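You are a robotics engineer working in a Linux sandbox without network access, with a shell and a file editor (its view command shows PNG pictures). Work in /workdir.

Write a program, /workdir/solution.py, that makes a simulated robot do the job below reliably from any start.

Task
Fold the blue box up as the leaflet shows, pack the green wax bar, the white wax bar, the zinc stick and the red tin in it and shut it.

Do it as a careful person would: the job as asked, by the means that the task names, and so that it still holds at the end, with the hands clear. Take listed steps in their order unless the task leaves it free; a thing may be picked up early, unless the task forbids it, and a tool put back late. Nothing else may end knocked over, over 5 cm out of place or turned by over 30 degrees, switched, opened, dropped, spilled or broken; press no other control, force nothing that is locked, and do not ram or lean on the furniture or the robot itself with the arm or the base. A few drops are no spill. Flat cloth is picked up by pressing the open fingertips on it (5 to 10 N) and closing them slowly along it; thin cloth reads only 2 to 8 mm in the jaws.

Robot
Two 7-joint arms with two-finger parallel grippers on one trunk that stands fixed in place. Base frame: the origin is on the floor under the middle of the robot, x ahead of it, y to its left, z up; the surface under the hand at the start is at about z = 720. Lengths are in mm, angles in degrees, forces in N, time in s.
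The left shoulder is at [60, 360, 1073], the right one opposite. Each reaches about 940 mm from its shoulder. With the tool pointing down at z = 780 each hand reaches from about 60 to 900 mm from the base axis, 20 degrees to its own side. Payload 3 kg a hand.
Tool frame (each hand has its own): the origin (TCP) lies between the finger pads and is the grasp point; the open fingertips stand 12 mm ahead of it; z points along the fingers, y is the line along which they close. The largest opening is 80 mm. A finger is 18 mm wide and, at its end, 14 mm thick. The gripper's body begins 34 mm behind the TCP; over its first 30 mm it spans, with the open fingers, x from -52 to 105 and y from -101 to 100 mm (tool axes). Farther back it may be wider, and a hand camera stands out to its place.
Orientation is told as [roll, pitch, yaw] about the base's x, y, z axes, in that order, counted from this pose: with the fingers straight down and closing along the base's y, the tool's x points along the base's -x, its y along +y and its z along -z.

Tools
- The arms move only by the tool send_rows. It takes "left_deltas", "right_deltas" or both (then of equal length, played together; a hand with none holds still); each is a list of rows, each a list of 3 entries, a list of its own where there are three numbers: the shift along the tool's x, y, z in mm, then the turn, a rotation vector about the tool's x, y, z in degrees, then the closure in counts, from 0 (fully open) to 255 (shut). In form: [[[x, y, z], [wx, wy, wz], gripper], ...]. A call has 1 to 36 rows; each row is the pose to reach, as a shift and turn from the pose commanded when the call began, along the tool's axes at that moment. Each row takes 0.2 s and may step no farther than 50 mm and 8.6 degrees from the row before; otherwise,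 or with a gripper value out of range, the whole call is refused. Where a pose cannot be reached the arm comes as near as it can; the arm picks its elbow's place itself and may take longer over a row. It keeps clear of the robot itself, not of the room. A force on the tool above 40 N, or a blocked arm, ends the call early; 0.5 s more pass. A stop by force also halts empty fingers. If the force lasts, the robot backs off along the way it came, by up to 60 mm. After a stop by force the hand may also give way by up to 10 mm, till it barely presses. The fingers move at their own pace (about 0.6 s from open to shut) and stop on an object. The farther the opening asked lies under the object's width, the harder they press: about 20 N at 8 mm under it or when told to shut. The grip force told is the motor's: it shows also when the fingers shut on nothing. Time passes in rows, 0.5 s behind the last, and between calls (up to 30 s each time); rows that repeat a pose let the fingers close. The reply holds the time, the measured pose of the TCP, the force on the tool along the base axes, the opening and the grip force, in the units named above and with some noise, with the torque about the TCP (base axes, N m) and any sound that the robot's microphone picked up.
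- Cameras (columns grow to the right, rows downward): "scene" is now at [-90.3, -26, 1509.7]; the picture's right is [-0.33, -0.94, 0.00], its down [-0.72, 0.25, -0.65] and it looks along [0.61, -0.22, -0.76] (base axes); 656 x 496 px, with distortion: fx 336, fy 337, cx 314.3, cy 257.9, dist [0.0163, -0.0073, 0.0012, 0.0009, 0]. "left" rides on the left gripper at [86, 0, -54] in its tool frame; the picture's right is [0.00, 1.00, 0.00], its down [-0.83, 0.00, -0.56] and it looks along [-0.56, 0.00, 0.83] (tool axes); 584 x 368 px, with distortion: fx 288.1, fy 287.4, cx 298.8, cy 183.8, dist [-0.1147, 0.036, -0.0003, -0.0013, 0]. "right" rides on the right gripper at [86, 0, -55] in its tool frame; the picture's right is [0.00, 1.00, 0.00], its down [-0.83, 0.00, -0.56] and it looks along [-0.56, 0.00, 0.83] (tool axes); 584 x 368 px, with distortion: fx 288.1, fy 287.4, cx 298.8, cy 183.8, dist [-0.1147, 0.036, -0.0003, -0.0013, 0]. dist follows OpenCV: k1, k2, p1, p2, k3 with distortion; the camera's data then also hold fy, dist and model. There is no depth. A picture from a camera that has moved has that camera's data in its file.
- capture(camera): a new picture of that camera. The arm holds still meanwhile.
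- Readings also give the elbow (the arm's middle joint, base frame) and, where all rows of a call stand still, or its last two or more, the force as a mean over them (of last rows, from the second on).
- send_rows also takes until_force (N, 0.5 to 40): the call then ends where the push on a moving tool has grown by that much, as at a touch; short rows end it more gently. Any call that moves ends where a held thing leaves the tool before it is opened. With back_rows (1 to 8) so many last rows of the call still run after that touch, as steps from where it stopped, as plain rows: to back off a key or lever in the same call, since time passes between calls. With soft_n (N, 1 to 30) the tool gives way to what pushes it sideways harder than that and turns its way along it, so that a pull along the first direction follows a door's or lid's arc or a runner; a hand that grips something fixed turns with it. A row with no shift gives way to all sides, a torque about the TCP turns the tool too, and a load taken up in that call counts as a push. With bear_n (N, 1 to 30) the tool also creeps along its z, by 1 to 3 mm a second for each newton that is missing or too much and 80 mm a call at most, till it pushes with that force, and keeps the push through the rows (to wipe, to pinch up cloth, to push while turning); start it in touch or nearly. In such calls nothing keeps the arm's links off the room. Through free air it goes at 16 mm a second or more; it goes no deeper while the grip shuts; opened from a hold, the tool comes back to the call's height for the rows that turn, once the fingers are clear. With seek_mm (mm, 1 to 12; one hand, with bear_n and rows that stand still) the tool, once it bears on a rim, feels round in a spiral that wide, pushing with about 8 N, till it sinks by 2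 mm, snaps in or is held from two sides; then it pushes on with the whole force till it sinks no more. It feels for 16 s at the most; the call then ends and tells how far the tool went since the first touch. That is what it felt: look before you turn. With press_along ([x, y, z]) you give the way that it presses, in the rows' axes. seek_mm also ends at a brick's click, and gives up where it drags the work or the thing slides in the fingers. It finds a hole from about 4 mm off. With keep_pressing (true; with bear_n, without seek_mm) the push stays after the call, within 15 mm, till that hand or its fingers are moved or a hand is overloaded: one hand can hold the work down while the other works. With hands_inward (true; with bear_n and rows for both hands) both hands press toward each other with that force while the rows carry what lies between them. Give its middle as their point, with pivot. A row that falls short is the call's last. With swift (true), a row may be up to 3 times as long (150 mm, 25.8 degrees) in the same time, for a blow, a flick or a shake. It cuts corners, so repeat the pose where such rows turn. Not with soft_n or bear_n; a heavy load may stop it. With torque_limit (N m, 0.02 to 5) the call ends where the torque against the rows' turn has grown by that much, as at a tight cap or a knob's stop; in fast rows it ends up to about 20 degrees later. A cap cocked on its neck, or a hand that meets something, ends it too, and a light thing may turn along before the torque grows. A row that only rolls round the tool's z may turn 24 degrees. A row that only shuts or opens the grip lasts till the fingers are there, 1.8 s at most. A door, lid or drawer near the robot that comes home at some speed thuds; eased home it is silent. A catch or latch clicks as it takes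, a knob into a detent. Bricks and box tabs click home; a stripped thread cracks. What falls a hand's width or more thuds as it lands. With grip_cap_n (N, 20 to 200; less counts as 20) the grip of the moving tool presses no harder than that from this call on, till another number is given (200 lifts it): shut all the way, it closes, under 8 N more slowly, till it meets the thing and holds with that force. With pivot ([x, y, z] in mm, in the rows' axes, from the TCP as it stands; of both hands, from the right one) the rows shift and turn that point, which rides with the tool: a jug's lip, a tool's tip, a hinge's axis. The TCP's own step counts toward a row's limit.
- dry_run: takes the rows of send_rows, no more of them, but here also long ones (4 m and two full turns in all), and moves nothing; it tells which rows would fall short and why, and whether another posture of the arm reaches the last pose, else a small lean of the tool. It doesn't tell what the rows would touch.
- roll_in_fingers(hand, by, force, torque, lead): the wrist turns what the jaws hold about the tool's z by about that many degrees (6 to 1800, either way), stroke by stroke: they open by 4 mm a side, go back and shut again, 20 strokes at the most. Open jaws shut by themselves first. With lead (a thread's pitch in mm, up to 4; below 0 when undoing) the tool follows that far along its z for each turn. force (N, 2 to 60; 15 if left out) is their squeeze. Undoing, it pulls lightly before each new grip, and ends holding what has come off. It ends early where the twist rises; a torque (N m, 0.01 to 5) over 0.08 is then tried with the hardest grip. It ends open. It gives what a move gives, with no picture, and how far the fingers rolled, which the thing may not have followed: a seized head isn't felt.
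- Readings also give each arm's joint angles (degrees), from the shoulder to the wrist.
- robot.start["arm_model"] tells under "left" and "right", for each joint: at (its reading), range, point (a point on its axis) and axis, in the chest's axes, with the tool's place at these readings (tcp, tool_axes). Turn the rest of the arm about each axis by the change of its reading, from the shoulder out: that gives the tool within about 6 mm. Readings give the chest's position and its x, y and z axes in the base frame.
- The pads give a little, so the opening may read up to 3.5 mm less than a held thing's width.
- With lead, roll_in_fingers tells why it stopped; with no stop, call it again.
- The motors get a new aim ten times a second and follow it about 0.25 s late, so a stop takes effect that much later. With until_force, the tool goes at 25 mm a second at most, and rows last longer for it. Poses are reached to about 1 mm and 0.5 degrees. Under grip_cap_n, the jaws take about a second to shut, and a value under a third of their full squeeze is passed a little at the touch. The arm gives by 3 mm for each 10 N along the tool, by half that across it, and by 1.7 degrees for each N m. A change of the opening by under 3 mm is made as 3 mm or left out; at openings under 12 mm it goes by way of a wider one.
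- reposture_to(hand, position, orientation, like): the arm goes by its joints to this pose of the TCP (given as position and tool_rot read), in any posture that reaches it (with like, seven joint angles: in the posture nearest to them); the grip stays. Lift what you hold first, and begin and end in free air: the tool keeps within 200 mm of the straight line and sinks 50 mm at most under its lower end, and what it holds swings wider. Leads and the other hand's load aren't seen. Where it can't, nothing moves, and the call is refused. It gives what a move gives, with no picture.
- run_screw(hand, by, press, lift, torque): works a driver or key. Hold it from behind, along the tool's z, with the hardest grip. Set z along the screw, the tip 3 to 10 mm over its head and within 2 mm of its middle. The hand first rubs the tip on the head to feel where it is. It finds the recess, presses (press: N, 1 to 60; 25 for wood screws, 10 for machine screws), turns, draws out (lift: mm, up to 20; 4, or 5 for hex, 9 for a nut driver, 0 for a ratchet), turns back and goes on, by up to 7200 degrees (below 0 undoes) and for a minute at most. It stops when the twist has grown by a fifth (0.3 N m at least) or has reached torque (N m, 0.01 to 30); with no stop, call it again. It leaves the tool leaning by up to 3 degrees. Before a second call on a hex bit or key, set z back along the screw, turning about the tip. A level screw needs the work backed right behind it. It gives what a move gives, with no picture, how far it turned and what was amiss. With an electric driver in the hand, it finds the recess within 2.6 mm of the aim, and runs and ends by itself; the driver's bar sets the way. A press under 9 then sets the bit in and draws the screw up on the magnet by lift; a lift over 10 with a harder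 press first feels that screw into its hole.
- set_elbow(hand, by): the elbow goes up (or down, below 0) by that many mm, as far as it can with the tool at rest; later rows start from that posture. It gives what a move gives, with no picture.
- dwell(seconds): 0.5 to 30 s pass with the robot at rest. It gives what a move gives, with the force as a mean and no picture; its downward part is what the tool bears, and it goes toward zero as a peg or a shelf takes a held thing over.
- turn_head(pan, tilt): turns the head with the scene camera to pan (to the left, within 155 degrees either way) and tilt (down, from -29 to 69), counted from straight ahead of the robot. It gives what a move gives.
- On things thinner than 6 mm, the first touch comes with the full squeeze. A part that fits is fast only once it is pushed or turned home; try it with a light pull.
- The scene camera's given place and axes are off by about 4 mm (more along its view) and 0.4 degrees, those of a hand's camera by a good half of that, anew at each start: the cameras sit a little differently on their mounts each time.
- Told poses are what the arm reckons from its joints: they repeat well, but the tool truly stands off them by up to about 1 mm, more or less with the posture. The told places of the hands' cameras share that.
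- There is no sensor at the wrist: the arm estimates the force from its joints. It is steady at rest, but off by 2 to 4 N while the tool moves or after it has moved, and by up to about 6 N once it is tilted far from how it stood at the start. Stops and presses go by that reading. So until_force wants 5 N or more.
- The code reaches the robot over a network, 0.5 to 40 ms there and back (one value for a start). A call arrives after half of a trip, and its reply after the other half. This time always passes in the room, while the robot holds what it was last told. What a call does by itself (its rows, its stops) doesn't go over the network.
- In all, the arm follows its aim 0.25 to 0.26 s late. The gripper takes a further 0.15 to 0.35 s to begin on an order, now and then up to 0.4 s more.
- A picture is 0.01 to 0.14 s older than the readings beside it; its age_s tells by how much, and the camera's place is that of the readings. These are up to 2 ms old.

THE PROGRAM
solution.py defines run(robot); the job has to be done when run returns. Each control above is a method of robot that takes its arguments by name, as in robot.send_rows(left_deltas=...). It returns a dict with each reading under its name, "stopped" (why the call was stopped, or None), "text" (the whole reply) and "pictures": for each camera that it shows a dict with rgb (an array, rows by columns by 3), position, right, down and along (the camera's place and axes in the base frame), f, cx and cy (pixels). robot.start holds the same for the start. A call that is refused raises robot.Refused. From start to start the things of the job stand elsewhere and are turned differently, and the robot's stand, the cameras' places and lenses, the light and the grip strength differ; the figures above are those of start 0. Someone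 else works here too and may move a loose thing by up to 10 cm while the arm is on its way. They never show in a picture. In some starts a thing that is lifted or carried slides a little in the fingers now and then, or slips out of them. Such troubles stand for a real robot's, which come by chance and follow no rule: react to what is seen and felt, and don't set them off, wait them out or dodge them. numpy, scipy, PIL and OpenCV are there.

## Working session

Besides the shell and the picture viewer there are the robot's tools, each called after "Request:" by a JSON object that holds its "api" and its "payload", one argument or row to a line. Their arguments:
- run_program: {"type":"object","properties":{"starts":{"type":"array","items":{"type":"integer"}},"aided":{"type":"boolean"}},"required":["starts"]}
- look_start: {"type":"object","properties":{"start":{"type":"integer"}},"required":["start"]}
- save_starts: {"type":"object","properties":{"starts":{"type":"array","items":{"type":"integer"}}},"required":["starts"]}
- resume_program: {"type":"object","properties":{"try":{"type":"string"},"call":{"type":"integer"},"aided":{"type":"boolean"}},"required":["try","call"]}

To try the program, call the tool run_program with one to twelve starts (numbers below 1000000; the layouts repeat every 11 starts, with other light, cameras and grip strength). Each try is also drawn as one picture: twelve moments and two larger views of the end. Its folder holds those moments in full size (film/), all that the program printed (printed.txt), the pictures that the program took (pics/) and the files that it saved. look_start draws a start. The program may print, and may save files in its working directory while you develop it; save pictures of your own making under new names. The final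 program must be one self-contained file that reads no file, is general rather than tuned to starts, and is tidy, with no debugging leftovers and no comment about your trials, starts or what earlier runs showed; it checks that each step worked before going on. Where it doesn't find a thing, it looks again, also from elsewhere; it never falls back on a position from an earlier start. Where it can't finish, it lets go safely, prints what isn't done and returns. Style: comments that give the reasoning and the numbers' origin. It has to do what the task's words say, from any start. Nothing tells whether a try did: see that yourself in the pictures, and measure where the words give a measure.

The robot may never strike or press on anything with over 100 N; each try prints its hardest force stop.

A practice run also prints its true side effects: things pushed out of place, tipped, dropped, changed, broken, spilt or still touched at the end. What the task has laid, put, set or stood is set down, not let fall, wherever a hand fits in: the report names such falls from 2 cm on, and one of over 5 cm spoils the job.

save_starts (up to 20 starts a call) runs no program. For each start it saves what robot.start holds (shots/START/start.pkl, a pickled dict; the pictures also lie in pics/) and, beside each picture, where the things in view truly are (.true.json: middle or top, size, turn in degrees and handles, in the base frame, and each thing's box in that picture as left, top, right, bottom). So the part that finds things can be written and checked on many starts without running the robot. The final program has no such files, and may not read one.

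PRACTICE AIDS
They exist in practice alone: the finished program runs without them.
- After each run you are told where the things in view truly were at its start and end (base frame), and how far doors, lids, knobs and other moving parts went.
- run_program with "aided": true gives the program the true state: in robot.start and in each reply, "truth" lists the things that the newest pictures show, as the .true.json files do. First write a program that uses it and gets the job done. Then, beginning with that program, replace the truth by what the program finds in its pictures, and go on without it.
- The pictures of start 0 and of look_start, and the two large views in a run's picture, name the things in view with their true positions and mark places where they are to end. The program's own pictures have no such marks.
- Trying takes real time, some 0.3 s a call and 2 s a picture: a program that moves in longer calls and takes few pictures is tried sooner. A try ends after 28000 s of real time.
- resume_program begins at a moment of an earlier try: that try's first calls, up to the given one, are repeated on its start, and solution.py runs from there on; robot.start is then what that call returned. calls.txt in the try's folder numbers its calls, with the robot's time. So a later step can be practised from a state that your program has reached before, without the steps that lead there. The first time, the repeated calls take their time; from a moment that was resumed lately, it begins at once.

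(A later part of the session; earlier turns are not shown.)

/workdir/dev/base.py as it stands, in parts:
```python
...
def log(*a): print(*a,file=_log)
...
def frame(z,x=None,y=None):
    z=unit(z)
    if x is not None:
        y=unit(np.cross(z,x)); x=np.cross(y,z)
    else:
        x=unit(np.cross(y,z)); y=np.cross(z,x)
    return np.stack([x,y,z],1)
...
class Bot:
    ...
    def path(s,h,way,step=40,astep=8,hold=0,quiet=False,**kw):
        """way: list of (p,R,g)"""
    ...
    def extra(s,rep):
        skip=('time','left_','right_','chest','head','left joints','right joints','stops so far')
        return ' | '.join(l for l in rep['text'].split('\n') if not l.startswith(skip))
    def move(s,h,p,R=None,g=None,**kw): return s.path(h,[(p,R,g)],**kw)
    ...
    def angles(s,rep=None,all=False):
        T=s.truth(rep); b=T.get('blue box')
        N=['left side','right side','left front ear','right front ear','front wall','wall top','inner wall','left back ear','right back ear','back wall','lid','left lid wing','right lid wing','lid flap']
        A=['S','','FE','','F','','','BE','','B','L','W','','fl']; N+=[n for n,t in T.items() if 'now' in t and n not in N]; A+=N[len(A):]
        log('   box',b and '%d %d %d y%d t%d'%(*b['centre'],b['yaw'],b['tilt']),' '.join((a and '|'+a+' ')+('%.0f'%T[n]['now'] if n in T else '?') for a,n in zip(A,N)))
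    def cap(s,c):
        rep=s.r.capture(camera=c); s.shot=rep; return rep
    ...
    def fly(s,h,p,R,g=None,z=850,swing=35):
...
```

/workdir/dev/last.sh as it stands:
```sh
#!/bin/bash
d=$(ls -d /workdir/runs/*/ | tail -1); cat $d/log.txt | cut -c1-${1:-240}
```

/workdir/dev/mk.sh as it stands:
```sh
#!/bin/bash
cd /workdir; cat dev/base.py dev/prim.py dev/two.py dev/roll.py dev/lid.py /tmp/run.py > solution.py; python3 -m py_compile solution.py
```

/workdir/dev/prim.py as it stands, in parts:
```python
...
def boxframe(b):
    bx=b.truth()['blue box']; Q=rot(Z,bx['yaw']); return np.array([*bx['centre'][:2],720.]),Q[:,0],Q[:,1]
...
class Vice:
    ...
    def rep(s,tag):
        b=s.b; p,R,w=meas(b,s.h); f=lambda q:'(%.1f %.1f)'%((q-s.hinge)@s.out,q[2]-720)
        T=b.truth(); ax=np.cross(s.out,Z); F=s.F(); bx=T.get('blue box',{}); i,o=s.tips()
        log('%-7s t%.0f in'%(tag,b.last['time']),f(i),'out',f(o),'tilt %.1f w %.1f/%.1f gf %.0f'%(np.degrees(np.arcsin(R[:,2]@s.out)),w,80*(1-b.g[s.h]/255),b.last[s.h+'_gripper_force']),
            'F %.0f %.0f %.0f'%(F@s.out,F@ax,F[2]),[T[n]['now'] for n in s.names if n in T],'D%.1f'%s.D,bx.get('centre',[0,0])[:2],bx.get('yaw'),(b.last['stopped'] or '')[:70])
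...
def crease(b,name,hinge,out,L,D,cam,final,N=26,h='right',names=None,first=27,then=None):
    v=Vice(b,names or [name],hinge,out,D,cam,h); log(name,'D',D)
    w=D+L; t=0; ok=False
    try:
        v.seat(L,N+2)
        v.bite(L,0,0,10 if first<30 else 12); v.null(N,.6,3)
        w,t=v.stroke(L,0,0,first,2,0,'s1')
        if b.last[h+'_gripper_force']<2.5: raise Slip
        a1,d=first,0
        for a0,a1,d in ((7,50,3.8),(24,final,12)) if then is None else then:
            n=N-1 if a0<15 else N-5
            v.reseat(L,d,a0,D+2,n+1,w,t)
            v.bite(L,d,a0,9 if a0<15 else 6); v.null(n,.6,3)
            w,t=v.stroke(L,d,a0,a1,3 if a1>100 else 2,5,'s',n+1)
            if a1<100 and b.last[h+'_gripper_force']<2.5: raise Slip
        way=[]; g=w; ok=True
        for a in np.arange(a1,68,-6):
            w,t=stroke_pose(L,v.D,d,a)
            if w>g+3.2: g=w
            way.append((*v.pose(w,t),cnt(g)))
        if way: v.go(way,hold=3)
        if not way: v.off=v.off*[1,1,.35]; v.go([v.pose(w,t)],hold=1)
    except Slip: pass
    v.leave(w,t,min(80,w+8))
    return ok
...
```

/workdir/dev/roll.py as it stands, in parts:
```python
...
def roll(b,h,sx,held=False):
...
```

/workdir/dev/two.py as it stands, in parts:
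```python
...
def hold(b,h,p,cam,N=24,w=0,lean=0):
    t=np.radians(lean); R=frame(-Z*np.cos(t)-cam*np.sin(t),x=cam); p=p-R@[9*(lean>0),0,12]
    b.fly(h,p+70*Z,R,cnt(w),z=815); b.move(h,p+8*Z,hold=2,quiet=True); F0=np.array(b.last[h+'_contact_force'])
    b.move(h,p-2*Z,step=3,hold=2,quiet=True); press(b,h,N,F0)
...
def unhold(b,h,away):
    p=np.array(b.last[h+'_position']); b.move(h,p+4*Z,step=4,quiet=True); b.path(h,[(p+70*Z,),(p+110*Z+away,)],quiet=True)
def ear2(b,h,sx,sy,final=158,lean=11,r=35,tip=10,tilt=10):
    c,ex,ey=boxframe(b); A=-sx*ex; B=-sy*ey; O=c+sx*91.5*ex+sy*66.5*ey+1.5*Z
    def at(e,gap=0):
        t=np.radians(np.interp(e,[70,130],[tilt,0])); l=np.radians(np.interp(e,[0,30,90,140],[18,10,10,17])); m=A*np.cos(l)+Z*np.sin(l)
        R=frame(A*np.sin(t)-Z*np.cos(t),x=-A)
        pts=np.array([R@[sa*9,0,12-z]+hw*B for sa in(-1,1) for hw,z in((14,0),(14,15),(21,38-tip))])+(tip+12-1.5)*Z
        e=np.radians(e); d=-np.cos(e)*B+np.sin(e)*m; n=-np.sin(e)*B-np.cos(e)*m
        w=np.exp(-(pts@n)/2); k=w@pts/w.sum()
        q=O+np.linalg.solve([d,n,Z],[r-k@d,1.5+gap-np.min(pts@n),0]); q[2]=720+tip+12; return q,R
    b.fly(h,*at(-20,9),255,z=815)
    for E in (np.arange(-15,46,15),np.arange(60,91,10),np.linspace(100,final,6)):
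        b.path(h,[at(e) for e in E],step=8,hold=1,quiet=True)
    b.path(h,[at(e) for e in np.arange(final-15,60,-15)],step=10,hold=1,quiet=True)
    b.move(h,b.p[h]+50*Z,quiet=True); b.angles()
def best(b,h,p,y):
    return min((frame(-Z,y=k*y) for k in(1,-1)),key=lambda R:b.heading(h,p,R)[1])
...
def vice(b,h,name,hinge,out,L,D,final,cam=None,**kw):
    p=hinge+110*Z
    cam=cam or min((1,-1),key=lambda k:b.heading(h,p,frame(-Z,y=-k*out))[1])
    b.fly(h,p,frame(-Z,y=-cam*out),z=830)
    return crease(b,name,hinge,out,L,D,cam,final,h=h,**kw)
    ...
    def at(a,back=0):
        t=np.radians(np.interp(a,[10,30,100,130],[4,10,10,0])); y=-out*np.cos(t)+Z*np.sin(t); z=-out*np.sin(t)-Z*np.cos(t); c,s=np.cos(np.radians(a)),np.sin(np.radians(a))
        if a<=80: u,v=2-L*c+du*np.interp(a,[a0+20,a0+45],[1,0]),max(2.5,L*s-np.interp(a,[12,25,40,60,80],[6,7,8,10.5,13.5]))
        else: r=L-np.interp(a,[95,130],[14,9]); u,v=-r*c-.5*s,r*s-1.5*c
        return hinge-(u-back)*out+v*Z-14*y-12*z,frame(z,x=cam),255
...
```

Request:
{"api": "resume_program", "payload": {
  "try": "041_start7",
  "call": 94,
  "aided": true
}}

```text
start 7: the program ran to its end; ended at 313 s after 68 calls; force stops 0; side effects: kit box back is still touched; kit box lid is still touched; picture: runs/047_start7/film.png
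truly, at the start (base frame, mm): blue box middle [628.0, -283.0, 721.0], turned -91.0 degrees; green wax bar middle [508.0, -56.0, 732.0], turned -62.0 degrees; blue box inside top [629.0, -283.0, 723.0], turned -91.0 degrees; white wax bar middle [599.0, 6.0, 732.0], turned 4.0 degrees; zinc stick middle [561.0, -484.0, 733.0], turned 80.0 degrees; red tin middle [762.0, -463.0, 731.0], turned 30.0 degrees; blue box left side middle [630.0, -172.0, 721.0], turned to 0.0 degrees (shut 90.0, open 0.0); blue box left front ear middle [540.0, -171.0, 721.0], turned to 0.0 degrees (shut 90.0, open 0.0); blue box left back ear middle [718.0, -174.0, 721.0], turned to 0.0 degrees (shut 90.0, open 0.0); blue box right front ear middle [536.0, -393.0, 721.0], turned to 0.0 degrees (shut 90.0, open 0.0); blue box inner wall middle [494.0, -281.0, 721.0], turned to 0.0 degrees (shut 90.0, open 0.0); blue box left lid wing middle [804.0, -185.0, 721.0], turned to 0.0 degrees (shut 90.0, open 0.0); blue box wall top middle [516.0, -281.0, 721.0], turned to -0.0 degrees (shut 90.0, open 0.0); blue box front wall middle [539.0, -282.0, 721.0], turned to -0.0 degrees (shut 90.0, open 0.0); blue box right side middle [626.0, -394.0, 721.0], turned to 0.0 degrees (shut 90.0, open 0.0); blue box back wall middle [716.0, -285.0, 721.0], turned to -0.0 degrees (shut 90.0, open 0.0)
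truly, at the end (base frame, mm): blue box middle [566.0, -210.0, 722.0], turned -174.0 degrees; green wax bar middle [791.0, -640.0, 732.0], turned -62.0 degrees; blue box inside top [566.0, -211.0, 723.0], turned -174.0 degrees; white wax bar middle [692.0, -739.0, 732.0], turned 4.0 degrees; zinc stick middle [601.0, -691.0, 733.0], turned 80.0 degrees; red tin middle [753.0, -478.0, 731.0], turned 52.0 degrees; blue box back wall middle [575.0, -298.0, 721.0], turned to -0.0 degrees (shut 90.0, open 0.0); blue box lid middle [584.0, -381.0, 721.0], turned to 0.0 degrees (shut 90.0, open 0.0); blue box left back ear middle [669.0, -287.0, 741.0], turned to -4.7 degrees (shut 90.0, open 0.0); blue box right side middle [472.0, -219.0, 741.0], turned to 80.8 degrees (shut 90.0, open 0.0); blue box right back ear middle [476.0, -307.0, 740.0], turned to -12.0 degrees (shut 90.0, open 0.0); blue box left lid wing middle [685.0, -373.0, 722.0], turned to 0.1 degrees (shut 90.0, open 0.0); blue box front wall middle [557.0, -121.0, 722.0], turned to 0.5 degrees (shut 90.0, open 0.0); blue box right lid wing middle [483.0, -394.0, 722.0], turned to 0.1 degrees (shut 90.0, open 0.0); blue box lid flap middle [592.0, -460.0, 722.0], turned to 0.0 degrees (shut 90.0, open 0.0); blue box left side middle [658.0, -200.0, 741.0], turned to 85.5 degrees (shut 90.0, open 0.0)
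truly, parts that move: blue box left side turns from 90 (shut) to 0 (open) degrees: 0 at the start, 0 to 143.6 on the way, 85.5 at the end; blue box left front ear turns from 90 (shut) to 0 (open) degrees: 0 at the start, -16.6 to 94.8 on the way, 94.7 at the end; blue box left back ear turns from 90 (shut) to 0 (open) degrees: 0 at the start, -17 to 0.4 on the way, -4.7 at the end; blue box right front ear turns from 90 (shut) to 0 (open) degrees: 0 at the start, -27.6 to 158.7 on the way, 81.7 at the end; blue box inner wall turns from 90 (shut) to 0 (open) degrees: 0 at the start, 0 to 0 on the way, -0 at the end; blue box left lid wing turns from 90 (shut) to 0 (open) degrees: 0 at the start, 0 to 0.1 on the way, 0.1 at the end; blue box wall top turns from 90 (shut) to 0 (open) degrees: -0 at the start, -0 to 0.2 on the way, 0.2 at the end; blue box front wall turns from 90 (shut) to 0 (open) degrees: -0 at the start, -0 to 0.7 on the way, 0.5 at the end
```

```bash
cd /workdir; dev/last.sh 130 | grep -v '^fly' | sed 's/|BE.*//'
```

```text
hold left [-2.   1.  20.8]
   box 549 -197 722 y-165 t0 |S 16 78 |FE 0 -8 |F -0 0 -0 
   touch 0 0.7588705902070514
   touch 2.0595727052316732 3.104832714949221
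   touch 3.3449779092984304 5.49376537616164
   scoop 60 [6. 1.] 52.1 
   scoop 104 [4. 1.] 93.5 
   scoop 148 [2. 4.] 135.4 
   push 7 138.0
   push 9 140.0
   push 10 141.4
   dwell 143.6
   box 547 -198 722 y-166 t0 |S 85 78 |FE -4 -8 |F -0 0 -0 
   scoop 95 [-1. -1.] 96.2 
   scoop 122 [1. 0.] 121.0 
   scoop 148 [6. 6.] 141.4 
   push 9 143.1
   push 11 144.9
   push 12 146.2
   dwell 147.2
   box 549 -198 722 y-165 t0 |S 85 88 |FE -4 -12 |F -0 0 -0 
hold right [ 0.8  0.5 17.3]
   box 549 -197 722 y-165 t0 |S 85 ? |FE ? ? |F ? 0 -0 
   box 565 -209 721 y-174 t0 |S ? ? |FE 95 ? |F 0 0 -0 
   box 565 -209 721 y-174 t0 |S 95 88 |FE 95 ? |F ? ? ? 
   box 566 -210 722 y-174 t0 |S ? 81 |FE ? 82 |F 0 0 -0 
REACH left [ 436. -168.  805.] left hand out of reach, approached as far as the arm can: row 3 (row 3: the arm would meet the othe
```

```bash
cd /workdir && dev/last.sh 220 | tail -9; sed -n 40,70p runs/047_start7/calls.txt | tr '\n' ';'; ls runs/047_start7/film
```

```text
fly right [ 581. -318.  815.] 1.7s [-19.  24.  22. 132. -20.  27. -86.] [ 0.5  0.3 -0.1] 
hold right [ 0.8  0.5 17.3]
   box 549 -197 722 y-165 t0 |S 85 ? |FE ? ? |F ? 0 -0 |BE -5 -12 |B -0 |L 0 |W 0 0 |fl 0
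fly left [647. -55. 815.] 3.1s [  23.   54.   15.   75.   -6.   59. -129.] [-0.2 -0.3  0.3] 
   box 565 -209 721 y-174 t0 |S ? ? |FE 95 ? |F 0 0 -0 |BE -5 -12 |B -0 |L 0 |W 0 0 |fl ?
   box 565 -209 721 y-174 t0 |S 95 88 |FE 95 ? |F ? ? ? |BE -5 -12 |B -0 |L 0 |W 0 0 |fl 0
fly left [ 422. -111.  815.] 5.8s [ 41.  31.  12. 119. -31.  29.  84.] [-0.7 -0.5  0.3] 
   box 566 -210 722 y-174 t0 |S ? 81 |FE ? 82 |F 0 0 -0 |BE -5 -12 |B -0 |L 0 |W 0 ? |fl ?
REACH left [ 436. -168.  805.] left hand out of reach, approached as far as the arm can: row 3 (row 3: the arm would meet the other arm; short by 10.0 mm and 2.0 degrees)
40 85.1 s send_rows;41 86.4 s send_rows;42 89.9 s reposture_to;43 91.8 s send_rows;44 93.2 s send_rows;45 95.0 s send_rows;46 95.9 s send_rows;47 98.5 s send_rows;48 98.5 s capture;49 99.7 s send_rows;50 104.9 s reposture_to;51 106.1 s send_rows;52 109.2 s send_rows;53 110.5 s send_rows;54 113.8 s reposture_to;55 115.8 s send_rows;56 117.1 s send_rows;57 118.9 s send_rows;58 120.6 s send_rows;59 123.1 s send_rows;60 123.1 s capture;61 124.8 s send_rows;62 126.7 s reposture_to;63 127.8 s send_rows;64 130.8 s send_rows;65 132.1 s send_rows;66 133.6 s reposture_to;67 134.7 s send_rows;68 136.1 s send_rows;69 137.6 s send_rows;70 138.6 s send_rows;00_0s.png
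01_23s.png
02_47s.png
03_69s.png
04_86s.png
05_111s.png
06_132s.png
07_168s.png
08_198s.png
09_232s.png
10_278s.png
11_313s.png
```

View /workdir/runs/047_start7/film.png

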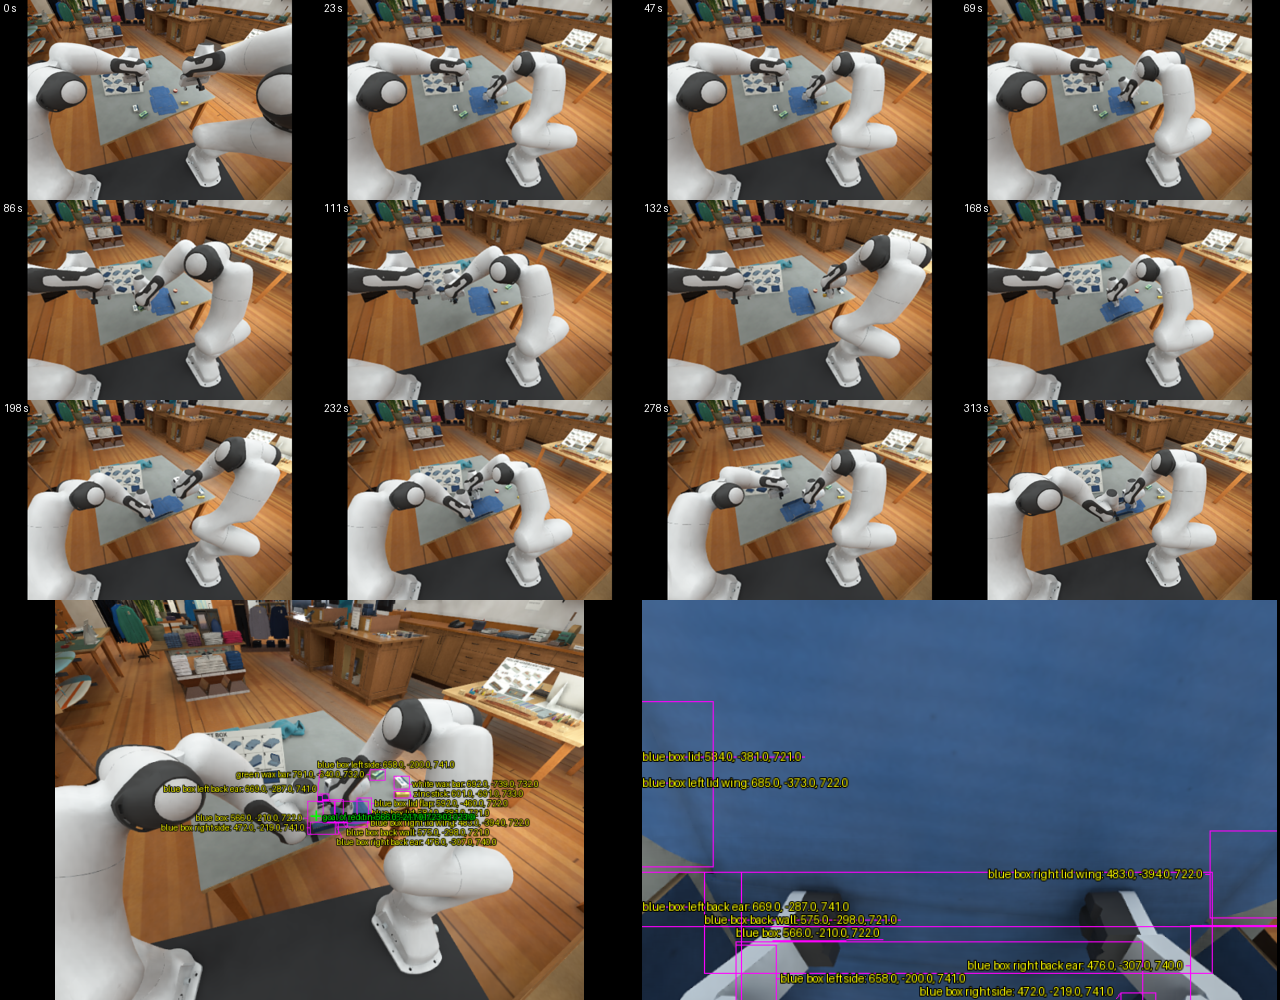

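```bash
cd /workdir && sed -n 128,162p runs/047_start7/calls.txt | tr '\n' ';'; python3 - <<'EOF'
s=open('dev/two.py').read()
s=s.replace("b.path(h,[at(e) for e in E],step=8,hold=1,quiet=True)\n","b.path(h,[at(e) for e in E],step=8,hold=1,quiet=True); log('   ear',E[-1],np.round(np.array(b.last[h+'_contact_force'])@np.stack([A,B,Z],1)),b.extra(b.last)); b.angles()\n")
open('dev/two.py','w').write(s)
EOF
cat > /tmp/run.py <<'EOF'
def run(robot):
  try:
    b=Bot(robot); c,ex,ey=boxframe(b)
    b.move('left',np.array([450,200,1000.]),quiet=True); b.move('right',np.array([450,-560,900.]),quiet=True)
    b.cap('scene'); b.last=robot.dwell(seconds=.5); b.angles(); c,ex,ey=boxframe(b)
    hold(b,'right',c+125*ey+3*Z,ey,N=22,w=80)
    for sx in (-1,): ear2(b,"left",sx,-1)
  except Halt: pass
EOF
dev/mk.sh
```

```text
128 244.9 s send_rows;129 246.1 s send_rows;130 247.2 s send_rows;131 256.8 s dwell;132 258.9 s send_rows;133 260.2 s send_rows;134 261.5 s send_rows;135 263.1 s send_rows;136 263.1 s capture;137 264.4 s send_rows;138 266.1 s reposture_to;139 266.9 s send_rows;140 268.2 s send_rows;141 270.0 s send_rows;142 271.4 s send_rows;143 272.5 s send_rows;144 273.6 s send_rows;145 275.0 s send_rows;146 278.1 s reposture_to;147 279.0 s send_rows;148 281.8 s send_rows;149 283.7 s send_rows;150 286.1 s send_rows;151 288.6 s send_rows;152 289.6 s send_rows;153 293.7 s send_rows;154 294.5 s send_rows;155 300.3 s reposture_to;156 301.2 s send_rows;157 304.0 s send_rows;158 305.9 s send_rows;159 308.3 s send_rows;160 310.9 s send_rows;161 311.8 s send_rows;162 313.1 s send_rows;
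```

Request:
{"api": "resume_program", "payload": {
  "try": "047_start7",
  "call": 136,
  "aided": true
}}

```text
start 7: the program ran to its end; ended at 295 s after 19 calls; force stops 0; side effects: kit box lid is still touched; picture: runs/048_start7/film.png
truly, at the start (base frame, mm): blue box middle [628.0, -283.0, 721.0], turned -91.0 degrees; green wax bar middle [508.0, -56.0, 732.0], turned -62.0 degrees; blue box inside top [629.0, -283.0, 723.0], turned -91.0 degrees; white wax bar middle [599.0, 6.0, 732.0], turned 4.0 degrees; zinc stick middle [561.0, -484.0, 733.0], turned 80.0 degrees; red tin middle [762.0, -463.0, 731.0], turned 30.0 degrees; blue box left side middle [630.0, -172.0, 721.0], turned to 0.0 degrees (shut 90.0, open 0.0); blue box left front ear middle [540.0, -171.0, 721.0], turned to 0.0 degrees (shut 90.0, open 0.0); blue box left back ear middle [718.0, -174.0, 721.0], turned to 0.0 degrees (shut 90.0, open 0.0); blue box right front ear middle [536.0, -393.0, 721.0], turned to 0.0 degrees (shut 90.0, open 0.0); blue box inner wall middle [494.0, -281.0, 721.0], turned to 0.0 degrees (shut 90.0, open 0.0); blue box left lid wing middle [804.0, -185.0, 721.0], turned to 0.0 degrees (shut 90.0, open 0.0); blue box wall top middle [516.0, -281.0, 721.0], turned to -0.0 degrees (shut 90.0, open 0.0); blue box front wall middle [539.0, -282.0, 721.0], turned to -0.0 degrees (shut 90.0, open 0.0); blue box right side middle [626.0, -394.0, 721.0], turned to 0.0 degrees (shut 90.0, open 0.0); blue box back wall middle [716.0, -285.0, 721.0], turned to -0.0 degrees (shut 90.0, open 0.0)
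truly, at the end (base frame, mm): blue box middle [548.0, -198.0, 722.0], turned -165.0 degrees; green wax bar middle [791.0, -640.0, 732.0], turned -62.0 degrees; blue box inside top [549.0, -199.0, 723.0], turned -165.0 degrees; white wax bar middle [692.0, -739.0, 732.0], turned 4.0 degrees; zinc stick middle [601.0, -691.0, 733.0], turned 80.0 degrees; blue box back wall middle [571.0, -283.0, 721.0], turned to -0.0 degrees (shut 90.0, open 0.0); blue box lid middle [592.0, -364.0, 721.0], turned to 0.0 degrees (shut 90.0, open 0.0); blue box left front ear middle [600.0, -112.0, 745.0], turned to 79.9 degrees (shut 90.0, open 0.0); blue box wall top middle [520.0, -90.0, 722.0], turned to 0.2 degrees (shut 90.0, open 0.0); blue box front wall middle [526.0, -112.0, 722.0], turned to 0.1 degrees (shut 90.0, open 0.0); blue box left back ear middle [664.0, -258.0, 740.0], turned to -4.7 degrees (shut 90.0, open 0.0); blue box inner wall middle [514.0, -68.0, 722.0], turned to -0.0 degrees (shut 90.0, open 0.0); blue box right back ear middle [477.0, -307.0, 741.0], turned to -12.0 degrees (shut 90.0, open 0.0); blue box left lid wing middle [691.0, -341.0, 722.0], turned to 0.1 degrees (shut 90.0, open 0.0); blue box right lid wing middle [495.0, -392.0, 722.0], turned to 0.1 degrees (shut 90.0, open 0.0); blue box left side middle [641.0, -173.0, 741.0], turned to 79.2 degrees (shut 90.0, open 0.0)
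truly, parts that move: blue box left side turns from 90 (shut) to 0 (open) degrees: 0 at the start, 0 to 143.6 on the way, 79.2 at the end; blue box left front ear turns from 90 (shut) to 0 (open) degrees: 0 at the start, -16.6 to 156.7 on the way, 79.9 at the end; blue box left back ear turns from 90 (shut) to 0 (open) degrees: 0 at the start, -17 to 0.4 on the way, -4.7 at the end; blue box right front ear turns from 90 (shut) to 0 (open) degrees: 0 at the start, -26.6 to 0 on the way, -11.5 at the end; blue box inner wall turns from 90 (shut) to 0 (open) degrees: 0 at the start, 0 to 0 on the way, -0 at the end; blue box left lid wing turns from 90 (shut) to 0 (open) degrees: 0 at the start, 0 to 0.1 on the way, 0.1 at the end; blue box wall top turns from 90 (shut) to 0 (open) degrees: -0 at the start, -0 to 0.2 on the way, 0.2 at the end; blue box front wall turns from 90 (shut) to 0 (open) degrees: -0 at the start, -0 to 0.7 on the way, 0.1 at the end
```

```bash
cd /workdir; dev/last.sh 160
```

```text
   box 549 -197 722 y-165 t0 |S ? 88 |FE ? ? |F ? 0 -0 |BE -5 -12 |B -0 |L 0 |W 0 0 |fl 0
fly right [ 581. -318.  815.] 2.7s [-20.  25.  23. 131. -20.  27. -86.] [ 0.6 -0.1 -0.1] 
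hold right [-1.3 -0.8 21.8]
   box 549 -197 722 y-165 t0 |S 85 88 |FE ? ? |F 0 ? ? |BE -5 -12 |B -0 |L 0 |W 0 0 |fl 0
fly left [647. -55. 815.] 2.9s [  23.   54.   15.   75.   -5.   59. -130.] [ 0.3 -0.3 -0.3] 
   ear 45 [-2.  0. -1.] 
   box 549 -197 722 y-165 t0 |S 88 ? |FE 36 ? |F 0 0 -0 |BE -5 -12 |B -0 |L 0 |W 0 ? |fl ?
   ear 90 [-2. -3.  3.] 
   box 549 -197 722 y-165 t0 |S 92 ? |FE 83 ? |F -0 0 -0 |BE -5 -12 |B -0 |L 0 |W 0 ? |fl ?
   ear 158.0 [0. 1. 1.] 
   box 548 -198 722 y-165 t0 |S 80 ? |FE 157 ? |F 0 0 -0 |BE -5 -12 |B -0 |L 0 |W 0 ? |fl ?
   box 548 -198 722 y-165 t0 |S ? ? |FE 80 ? |F 0 0 -0 |BE -5 -12 |B -0 |L 0 |W 0 0 |fl ?
```

```bash
cd /workdir && python3 - <<'EOF'
s=open('dev/two.py').read()
a=s.index('def ear2'); e=s.index('def best')
s=s[:a]+'''def ear2(b,h,sx,sy,final=144,r=35,tilt=10,dwell=7):
    c,ex,ey=boxframe(b); A=-sx*ex; B=-sy*ey; O=c+sx*91.5*ex+sy*66.5*ey+1.5*Z
    def at(e,gap=0):
        tip=np.interp(e,[50,95,130],[7,15,12])
        t=np.radians(np.interp(e,[70,130],[tilt,0])); l=np.radians(np.interp(e,[0,30,90,140],[6,2,6,10])); m=A*np.cos(l)+Z*np.sin(l)
        R=frame(A*np.sin(t)-Z*np.cos(t),x=-A)
        pts=np.array([R@[sa*9,0,12-z]+hw*B for sa in(-1,1) for hw,z in((14,0),(14,15),(14+.65*(23-tip),38-tip))])+(tip+12-1.5)*Z
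        e=np.radians(e); d=-np.cos(e)*B+np.sin(e)*m; n=-np.sin(e)*B-np.cos(e)*m
        w=np.exp(-(pts@n)/2); k=w@pts/w.sum()
        q=O+np.linalg.solve([d,n,Z],[r-k@d,1.5+gap-np.min(pts@n),0]); q[2]=720+tip+12; return q,R
    b.fly(h,*at(-20,9),255,z=815)
    for E in (np.arange(-15,46,15),np.arange(60,101,10),np.linspace(110,final,4)):
        b.path(h,[at(e) for e in E],step=8,hold=1,quiet=True); log('   ear',E[-1],np.round(np.array(b.last[h+'_contact_force'])@np.stack([A,B,Z],1)),b.extra(b.last)); b.angles()
    b.last=b.r.dwell(seconds=dwell)
    b.path(h,[at(e) for e in np.arange(final-15,60,-15)],step=10,quiet=True)
    q=O+28*A-3*B; q[2]=720+38+12; R=frame(-Z,x=-A); p=b.p[h].copy(); p[2]=q[2]+16
    b.path(h,[(p,),(q+16*Z,R),(q,R)],step=10,hold=1,quiet=True); b.angles()
    b.move(h,q+40*Z,quiet=True); b.angles()
'''+s[e:]
open('dev/two.py','w').write(s)
s=open('dev/prim.py').read()
s=s.replace("        a1,d=first,0\n","        a1,d=first,0\n        if then==[]: b.last=b.r.dwell(seconds=6); v.rep('dwell')\n")
open('dev/prim.py','w').write(s)
EOF
cat > /tmp/run.py <<'EOF'
def run(robot):
  try:
    b=Bot(robot); c,ex,ey=boxframe(b)
    hold(b,'right',c+125*ey+3*Z,ey,N=22,w=80)
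    for sx in (-1,1): ear2(b,"left",sx,-1)
    unhold(b,'right',100*ey)
    b.cap('scene'); c,ex,ey=boxframe(b)
    if not vice(b,'left','inner wall',c-110.5*ey,-ey,42,33,122,cam=-1,names=['front wall','wall top','inner wall'],first=42,then=[]): return
    b.move('left',c-170*ey+110*Z,quiet=True)
    b.cap('scene'); roll(b,'left',1)
    b.cap('scene'); b.angles()
  except Halt: pass
EOF
dev/mk.sh
```

```text
(no output)
```

Request:
{"api": "resume_program", "payload": {
  "try": "047_start7",
  "call": 136,
  "aided": true
}}

```text
start 7: the program ran to its end; ended at 328 s after 27 calls; force stops 0; side effects: kit box back is still touched; kit box lid is still touched; picture: runs/049_start7/film.png
truly, at the start (base frame, mm): blue box middle [628.0, -283.0, 721.0], turned -91.0 degrees; green wax bar middle [508.0, -56.0, 732.0], turned -62.0 degrees; blue box inside top [629.0, -283.0, 723.0], turned -91.0 degrees; white wax bar middle [599.0, 6.0, 732.0], turned 4.0 degrees; zinc stick middle [561.0, -484.0, 733.0], turned 80.0 degrees; red tin middle [762.0, -463.0, 731.0], turned 30.0 degrees; blue box left side middle [630.0, -172.0, 721.0], turned to 0.0 degrees (shut 90.0, open 0.0); blue box left front ear middle [540.0, -171.0, 721.0], turned to 0.0 degrees (shut 90.0, open 0.0); blue box left back ear middle [718.0, -174.0, 721.0], turned to 0.0 degrees (shut 90.0, open 0.0); blue box right front ear middle [536.0, -393.0, 721.0], turned to 0.0 degrees (shut 90.0, open 0.0); blue box inner wall middle [494.0, -281.0, 721.0], turned to 0.0 degrees (shut 90.0, open 0.0); blue box left lid wing middle [804.0, -185.0, 721.0], turned to 0.0 degrees (shut 90.0, open 0.0); blue box wall top middle [516.0, -281.0, 721.0], turned to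 -0.0 degrees (shut 90.0, open 0.0); blue box front wall middle [539.0, -282.0, 721.0], turned to -0.0 degrees (shut 90.0, open 0.0); blue box right side middle [626.0, -394.0, 721.0], turned to 0.0 degrees (shut 90.0, open 0.0); blue box back wall middle [716.0, -285.0, 721.0], turned to -0.0 degrees (shut 90.0, open 0.0)
truly, at the end (base frame, mm): blue box middle [558.0, -213.0, 722.0], turned -166.0 degrees; green wax bar middle [791.0, -640.0, 732.0], turned -62.0 degrees; blue box inside top [558.0, -215.0, 723.0], turned -166.0 degrees; white wax bar middle [692.0, -739.0, 732.0], turned 4.0 degrees; zinc stick middle [601.0, -691.0, 733.0], turned 80.0 degrees; red tin middle [753.0, -478.0, 731.0], turned 52.0 degrees; blue box back wall middle [579.0, -300.0, 721.0], turned to -0.0 degrees (shut 90.0, open 0.0); blue box right front ear middle [479.0, -167.0, 739.0], turned to 94.8 degrees (shut 90.0, open 0.0); blue box lid middle [598.0, -381.0, 722.0], turned to 0.1 degrees (shut 90.0, open 0.0); blue box front wall middle [537.0, -127.0, 722.0], turned to 0.1 degrees (shut 90.0, open 0.0); blue box wall top middle [531.0, -105.0, 722.0], turned to 0.2 degrees (shut 90.0, open 0.0); blue box right back ear middle [487.0, -321.0, 741.0], turned to -12.0 degrees (shut 90.0, open 0.0); blue box left back ear middle [671.0, -277.0, 741.0], turned to -4.7 degrees (shut 90.0, open 0.0); blue box inner wall middle [526.0, -83.0, 722.0], turned to -0.0 degrees (shut 90.0, open 0.0); blue box right side middle [471.0, -235.0, 741.0], turned to 95.1 degrees (shut 90.0, open 0.0); blue box right lid wing middle [500.0, -407.0, 722.0], turned to 0.2 degrees (shut 90.0, open 0.0)
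truly, parts that move: blue box left side turns from 90 (shut) to 0 (open) degrees: 0 at the start, 0 to 95.2 on the way, 94.9 at the end; blue box left front ear turns from 90 (shut) to 0 (open) degrees: 0 at the start, -4.3 to 94.8 on the way, 94.8 at the end; blue box left back ear turns from 90 (shut) to 0 (open) degrees: 0 at the start, -4.7 to 0 on the way, -4.7 at the end; blue box right front ear turns from 90 (shut) to 0 (open) degrees: 0 at the start, -11.5 to 94.9 on the way, 94.8 at the end; blue box inner wall turns from 90 (shut) to 0 (open) degrees: 0 at the start, 0 to 0 on the way, -0 at the end; blue box left lid wing turns from 90 (shut) to 0 (open) degrees: 0 at the start, 0 to 0.2 on the way, 0.2 at the end; blue box wall top turns from 90 (shut) to 0 (open) degrees: -0 at the start, -0 to 0.2 on the way, 0.2 at the end; blue box front wall turns from 90 (shut) to 0 (open) degrees: -0 at the start, -0 to 0.1 on the way, 0.1 at the end
```

```bash
cd /workdir; dev/last.sh 150 | grep -v '^fly' | sed 's/|BE.*//'
```

```text
hold right [-2.7 -0.9 21.7]
   box 549 -197 722 y-165 t0 |S 85 ? |FE ? ? |F ? 0 -0 
   ear 45 [-2. -0.  0.] 
   box 549 -197 722 y-165 t0 |S ? ? |FE 37 ? |F 0 0 -0 
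   ear 100 [ 1. -3.  3.] 
   box 548 -197 721 y-165 t0 |S 93 ? |FE 95 ? |F 0 0 -0 
   ear 144.0 [ -3. -20.  11.] 
   box 562 -205 721 y-171 t0 |S 94 ? |FE 95 ? |F 0 0 -0 
   box 562 -204 722 y-171 t0 |S 95 ? |FE 95 ? |F 0 0 -0 
   box 562 -204 722 y-171 t0 |S 95 ? |FE 95 ? |F 0 0 -0 
   ear 45 [ 0. -2.  0.] 
   box 562 -203 722 y-171 t0 |S ? 92 |FE ? 37 |F 0 0 -0 
   ear 100 [-0. -5.  3.] 
   box 562 -204 722 y-171 t0 |S ? 94 |FE ? 95 |F 0 0 -0 
   ear 144.0 [ -2. -25.  13.] 
   box 559 -216 721 y-167 t0 |S ? 95 |FE ? 95 |F 0 0 -0 
   box 558 -214 722 y-166 t0 |S ? 95 |FE ? 95 |F 0 0 -0 
REACH left [ 488. -145.  810.] left hand out of reach, approached as far as the arm can: row 1 (row 1: the arm would meet the other arm; short by 21.0
```

```bash
cd /workdir && python3 - <<'EOF'
s=open('dev/two.py').read()
s=s.replace("tip=np.interp(e,[50,95,130],[7,15,12])","tip=np.interp(e,[20,55,95,130],[16,22,29,26])")
s=s.replace("(14+.65*(23-tip),38-tip)","(14+.65*max(0,23-tip),38-tip)")
open('dev/two.py','w').write(s)
EOF
sed -i "s/N=22,w=80)/N=22,w=80,lean=15)/" /tmp/run.py; dev/mk.sh
```

```text
(no output)
```

Request:
{"api": "resume_program", "payload": {
  "try": "047_start7",
  "call": 136,
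  "aided": true
}}

```text
start 7: the program ran to its end; ended at 414 s after 78 calls; force stops 0; side effects: none; picture: runs/050_start7/film.png
truly, at the start (base frame, mm): blue box middle [628.0, -283.0, 721.0], turned -91.0 degrees; green wax bar middle [508.0, -56.0, 732.0], turned -62.0 degrees; blue box inside top [629.0, -283.0, 723.0], turned -91.0 degrees; white wax bar middle [599.0, 6.0, 732.0], turned 4.0 degrees; zinc stick middle [561.0, -484.0, 733.0], turned 80.0 degrees; red tin middle [762.0, -463.0, 731.0], turned 30.0 degrees; blue box left side middle [630.0, -172.0, 721.0], turned to 0.0 degrees (shut 90.0, open 0.0); blue box left front ear middle [540.0, -171.0, 721.0], turned to 0.0 degrees (shut 90.0, open 0.0); blue box left back ear middle [718.0, -174.0, 721.0], turned to 0.0 degrees (shut 90.0, open 0.0); blue box right front ear middle [536.0, -393.0, 721.0], turned to 0.0 degrees (shut 90.0, open 0.0); blue box inner wall middle [494.0, -281.0, 721.0], turned to 0.0 degrees (shut 90.0, open 0.0); blue box left lid wing middle [804.0, -185.0, 721.0], turned to 0.0 degrees (shut 90.0, open 0.0); blue box wall top middle [516.0, -281.0, 721.0], turned to -0.0 degrees (shut 90.0, open 0.0); blue box front wall middle [539.0, -282.0, 721.0], turned to -0.0 degrees (shut 90.0, open 0.0); blue box right side middle [626.0, -394.0, 721.0], turned to 0.0 degrees (shut 90.0, open 0.0); blue box back wall middle [716.0, -285.0, 721.0], turned to -0.0 degrees (shut 90.0, open 0.0)
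truly, at the end (base frame, mm): blue box middle [550.0, -204.0, 722.0], turned -165.0 degrees; green wax bar middle [791.0, -640.0, 732.0], turned -62.0 degrees; blue box inside top [550.0, -206.0, 723.0], turned -165.0 degrees; white wax bar middle [692.0, -739.0, 732.0], turned 4.0 degrees; zinc stick middle [601.0, -691.0, 733.0], turned 80.0 degrees; red tin middle [753.0, -478.0, 731.0], turned 52.0 degrees; blue box inner wall middle [529.0, -126.0, 771.0], turned to 73.3 degrees (shut 90.0, open 0.0); blue box wall top middle [526.0, -113.0, 755.0], turned to 15.0 degrees (shut 90.0, open 0.0); blue box front wall middle [529.0, -126.0, 737.0], turned to 51.9 degrees (shut 90.0, open 0.0); blue box right front ear middle [466.0, -156.0, 743.0], turned to 83.6 degrees (shut 90.0, open 0.0); blue box left front ear middle [599.0, -120.0, 743.0], turned to 83.3 degrees (shut 90.0, open 0.0); blue box lid middle [594.0, -371.0, 722.0], turned to -0.1 degrees (shut 90.0, open 0.0); blue box back wall middle [572.0, -290.0, 722.0], turned to 0.0 degrees (shut 90.0, open 0.0); blue box left back ear middle [664.0, -265.0, 741.0], turned to -4.7 degrees (shut 90.0, open 0.0); blue box right side middle [460.0, -228.0, 741.0], turned to 85.9 degrees (shut 90.0, open 0.0); blue box left side middle [640.0, -181.0, 741.0], turned to 85.4 degrees (shut 90.0, open 0.0)
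truly, parts that move: blue box left side turns from 90 (shut) to 0 (open) degrees: 0 at the start, 0 to 85.8 on the way, 85.4 at the end; blue box left front ear turns from 90 (shut) to 0 (open) degrees: 0 at the start, -4.3 to 137.6 on the way, 83.3 at the end; blue box left back ear turns from 90 (shut) to 0 (open) degrees: 0 at the start, -4.7 to 0 on the way, -4.7 at the end; blue box right front ear turns from 90 (shut) to 0 (open) degrees: 0 at the start, -11.5 to 141.3 on the way, 83.6 at the end; blue box inner wall turns from 90 (shut) to 0 (open) degrees: 0 at the start, -0.1 to 125.8 on the way, 73.3 at the end; blue box left lid wing turns from 90 (shut) to 0 (open) degrees: 0 at the start, 0 to 0.1 on the way, 0.1 at the end; blue box wall top turns from 90 (shut) to 0 (open) degrees: -0 at the start, -0 to 32.9 on the way, 15 at the end; blue box front wall turns from 90 (shut) to 0 (open) degrees: -0 at the start, -0 to 90.6 on the way, 51.9 at the end
```

```bash
cd /workdir; dev/last.sh 150 | grep -v '^fly' | sed 's/|BE.*//'
```

```text
hold right [-1.6  0.9 21.1]
   box 549 -197 722 y-165 t0 |S 85 ? |FE ? ? |F ? 0 -0 
   ear 45 [-2.  0.  0.] 
   box 549 -197 723 y-165 t1 |S 86 ? |FE 42 ? |F 0 0 -0 
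   ear 100 [-1. -0.  1.] 
   box 549 -197 723 y-165 t1 |S 80 ? |FE 96 ? |F 0 0 -0 
   ear 144.0 [-1. -1.  0.] 
   box 549 -197 722 y-165 t0 |S 74 ? |FE 138 ? |F 0 0 -0 
   box 549 -197 722 y-165 t0 |S 77 ? |FE 86 ? |F 0 0 -0 
   box 549 -197 722 y-165 t0 |S 77 ? |FE 81 ? |F 0 0 ? 
   ear 45 [ 0. -1.  1.] 
   box 549 -197 723 y-165 t1 |S ? 88 |FE ? 42 |F 0 0 -0 
   ear 100 [ 1. -2.  1.] 
   box 549 -197 723 y-165 t1 |S ? 85 |FE ? 96 |F 0 0 -0 
   ear 144.0 [1. 0. 2.] 
   box 549 -197 722 y-165 t0 |S ? 78 |FE ? 141 |F 0 0 -0 
   box 549 -197 722 y-165 t0 |S ? 82 |FE ? 86 |F 0 0 -0 
   box 549 -197 722 y-165 t0 |S ? 82 |FE ? 83 |F 0 0 ? 
inner wall D 33
s1      t347 in (-44.4 1.9) out (39.3 11.1) tilt 6.3 w 70.2/63.1 gf 19 F 11 -4 29 [0.0, 7.5, 7.5] D30.1 [549.0, -200.0] -165.0 
s1      t349 in (-44.5 1.9) out (35.7 20.6) tilt 13.1 w 68.4/63.1 gf 17 F 3 1 24 [0.0, 14.5, 14.5] D30.1 [549.0, -200.0] -165.0 
s1      t351 in (-44.3 1.4) out (30.8 27.9) tilt 19.4 w 65.6/63.1 gf 6 F 4 -2 25 [0.0, 16.2, 26.6] D30.1 [549.0, -200.0] -165.0 
dwell   t358 in (-44.4 1.4) out (30.7 27.9) tilt 19.4 w 65.6/63.1 gf 6 F 4 -2 25 [0.0, 16.2, 26.6] D30.1 [549.0, -200.0] -165.0 
   rest [0.0, 3.4, 10.6]
hold right [-0.9  1.4 23.4]
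   box 549 -201 721 y-165 t0 |S 77 82 |FE 81 83 |F 0 3 11 
[-95.   2.   4.   0.] [ 0. -0.  1.] 0.0 
   box 549 -201 721 y-165 t0 |S 77 82 |FE 81 83 |F 0 3 11 
[-93.   2.   4.   0.] [-0. -4.  2.] 0.0 
   box 549 -201 721 y-165 t0 |S 77 82 |FE 81 83 |F -0 4 11 
[-85.  16.  10.   0.] [-1. -8.  2.] 0.0 
   box 549 -201 721 y-165 t0 |S 77 82 |FE 81 83 |F 2 12 21 
[-52.  16.  10.   0.] [-1. -4.  9.] 0.0 
   box 549 -202 721 y-165 t0 |S 77 82 |FE 81 83 |F -0 12 98 
[-59.  21.  25.   0.] [-2. -3.  1.] 0.0 
   box 549 -202 721 y-165 t0 |S 77 82 |FE 81 83 |F 6 10 71 
[-51.  32.  25.   0.] [-4. -3. -1.] 0.0 
   box 549 -202 721 y-165 t0 |S 77 82 |FE 81 83 |F 18 11 73 
[-36.  44.  25.   0.] [-0. -4.  1.] 0.0 
   box 549 -202 721 y-165 t0 |S 77 82 |FE 81 83 |F 36 11 73 
[-18.  50.  26.   0.] [-2. -1.  3.] 0.0 
   box 549 -202 721 y-165 t0 |S 77 82 |FE 81 83 |F 54 11 74 
[-41.  29.  37.  32.] [-1. -4.  2.] 31.2 
   box 549 -202 721 y-165 t0 |S 77 82 |FE 81 83 |F 50 11 79 
[-5 30 37 30] [-1. -4.  2.] 29.8 
   box 549 -202 721 y-165 t0 |S 77 82 |FE 87 88 |F 82 11 82 
[-3 29 24 27] [-1. -2.  6.] 27.0 
   box 549 -202 721 y-165 t0 |S 77 82 |FE 89 89 |F 87 14 92 
[-2. 27. 10. 24.] [-1.  2.  8.] 24.8 
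   box 551 -204 721 y-165 t0 |S 80 82 |FE 91 89 |F 87 13 101 
[-2 24  0 21] [-2.  3. 11.] 21.2 
   box 551 -203 721 y-165 t0 |S 82 82 |FE 90 90 |F 90 16 118 
[-2 20  0 17] [-1.  3. 16.] 19.0 
   box 551 -203 721 y-165 t0 |S 83 83 |FE 90 90 |F 90 18 121 
[-2 17  0 14] [-0.  3. 18.] 16.4 
   box 551 -203 721 y-165 t0 |S 84 84 |FE 90 90 |F 90 22 125 
t410.5 left [ 531.9 -137.2  748.5] err [ 1.8 -4.1 11.9] 0.5 F [0.1, -2.3, 18.8] w 12.6 
   box 551 -203 721 y-165 t0 |S 86 86 |FE 90 90 |F 91 33 126 
35.0
t412.8 left [ 531.9 -137.2  748.5] err [ 2.2 -4.4 13.3] 0.9 F [1.2, -0.8, 3.1] w 25.8 
   box 550 -201 722 y-165 t0 |S 86 86 |FE 89 89 |F 86 24 112 
t414.0 left [ 531.9 -137.2  838.5] err [ 0.1 -0.3  0.1] 0.3 F [1.9, 1.2, -0.7] w 25.8 
   box 550 -204 722 y-165 t0 |S 85 86 |FE 83 84 |F 52 15 74 
   box 550 -204 722 y-165 t0 |S 85 86 |FE 83 84 |F 52 15 74 
```

```bash
cd /workdir && tail -32 runs/050_start7/calls.txt | tr '\n' ';'; ls runs/050_start7/film
```

```text
183 362.3 s capture;184 365.0 s send_rows;185 366.5 s reposture_to;186 367.2 s send_rows;187 368.6 s send_rows;188 370.3 s send_rows;189 371.7 s send_rows;190 372.8 s send_rows;191 377.0 s send_rows;192 378.5 s reposture_to;193 379.6 s send_rows;194 381.0 s send_rows;195 382.1 s send_rows;196 383.7 s send_rows;197 386.2 s send_rows;198 387.8 s send_rows;199 389.1 s send_rows;200 390.7 s send_rows;201 392.2 s send_rows;202 394.6 s send_rows;203 397.3 s send_rows;204 399.1 s send_rows;205 400.4 s send_rows;206 402.0 s send_rows;207 403.7 s send_rows;208 405.3 s send_rows;209 406.9 s send_rows;210 408.6 s send_rows;211 410.5 s send_rows;212 412.8 s send_rows;213 414.0 s send_rows;214 414.0 s capture;00_263s.png
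01_263s.png
02_277s.png
03_292s.png
04_308s.png
05_324s.png
06_347s.png
07_362s.png
08_382s.png
09_404s.png
10_414s.png
11_414s.png
```

```bash
cd /workdir; for r in 033 034 035; do echo == $r; cat runs/${r}_start7/log.txt | grep -v '^fly' | sed 's/|BE.*//; s/box.*|F /|F /' | tr '\n' ' ' | sed 's/ \[\([-0-9. ]*\)\] \[/\n[\1] [/g' | tr -s ' '| cut -c1-110 | head -24; done
```

```text
== 033
[-95. 2. 4. 0.] [-2. -2. -0.] 0.0 |F 0 3 9 
[-93. 2. 4. 0.] [-1. -5. -0.] 0.0 |F 0 3 9 
[-80. 22. 28. 0.] [-1. -4. 0.] 0.0 |F 9 13 20 
[-56. 45. 37. 0.] [-1. -6. 1.] 0.0 |F 30 20 27 
[-9. 58. 37. 0.] [-1. -3. 4.] 0.0 |F 66 28 30 
[-37. 36. 37. 35.] [-2. -0. 4.] 35.8 |F 74 23 23 
[-6 30 25 35] [-3. -2. 6.] 35.6 |F 104 30 25 
[-2 29 14 35] [-3. -2. 8.] 35.6 |F 109 43 25 
[-2 26 5 32] [-3. 3. 14.] 32.2 |F 111 50 25 
[-2 23 0 27] [-2. 0. 6.] 27.6 |F 111 83 24 
[-2 21 0 21] [1. 3. 8.] 21.6 |F 108 92 24 
[-2 19 0 15] [ 1. -2. 14.] 16.4 |F 103 112 18 t336.7 left [ 530. -136. 752.5] err [ 0.5 -1.2 7.9] 0.6 F [-2.4,
== 034
[-95. 2. 4. 0.] [-1. -1. -1.] 0.0 |F 1 3 9 
[-93. 2. 4. 0.] [-1. -4. -1.] 0.0 |F 1 3 9 
[-77. 21. 26. 0.] [-0. -9. 2.] 0.0 |F 7 15 24 
[-31. 29. 15. 0.] [-0. -5. -0.] 0.0 |F 10 98 24 
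[-78. 23. 25. 0.] [-0. 1. 2.] 0.0 |F 1 48 12 
[-12. 55. 28. 0.] [-3. -1. -1.] 0.0 |F 1 48 12 
[-38. 32. 37. 36.] [-1. -1. 1.] 36.0 |F -0 47 12 
[-4 28 37 36] [-1. 2. 14.] 34.6 |F -0 87 23 
[-3 28 24 34] [-2. 0. 6.] 35.6 |F -0 87 22 
[-2. 26. 10. 30.] [-2. -0. -1.] 30.0 |F -0 48 11 
[-2 22 0 26] [-0. -1. -0.] 26.0 |F -0 48 11 
[-2 18 0 20] [-0. 0. -0.] 20.0 |F -0 48 11 
[-2 15 0 15] [-0. 1. 0.] 15.0 |F -0 48 11 t341.9 left [ 530. -136. 746.5] err [0.2 0.2 0.1] 0.2 F [1.5, 0.7, 0
== 035
[-95. 2. 4. 0.] [-1. -1. -1.] 0.0 |F 1 3 9 
[-93. 2. 4. 0.] [-1. -4. -1.] 0.0 |F 1 3 9 
[-85. 16. 10. 0.] [ 0. -8. 1.] 0.0 |F 4 11 19 
[-52. 16. 10. 0.] [ 0. -3. 6.] 0.0 |F -0 12 97 
[-89. 16. 25. 0.] [-1. -1. -1.] 0.0 |F 1 5 48 
[-14. 54. 28. 0.] [-1. -1. -1.] 0.0 |F 3 4 48 
[-35. 35. 37. 30.] [-1. -1. 0.] 30.0 |F 3 4 48 
[-5 30 37 30] [-0. -1. 0.] 30.0 |F 3 4 48 
[-3 29 24 27] [ 0. -1. -1.] 27.2 |F 3 4 48 
[-2. 27. 10. 24.] [-0. -1. -0.] 24.0 |F 3 4 48 
[-2 24 0 21] [-1. -1. -1.] 21.2 |F 3 4 48 
[-2 20 0 17] [-1. -0. -0.] 17.2 |F 3 4 48 
[-2 17 0 14] [-0. -0. 0.] 14.0 |F 3 4 48 t339.8 left [ 530. -136. 748.5] err [ 0.2 -0.1 0.1] 0.2 F [0.3, -0.4,
```

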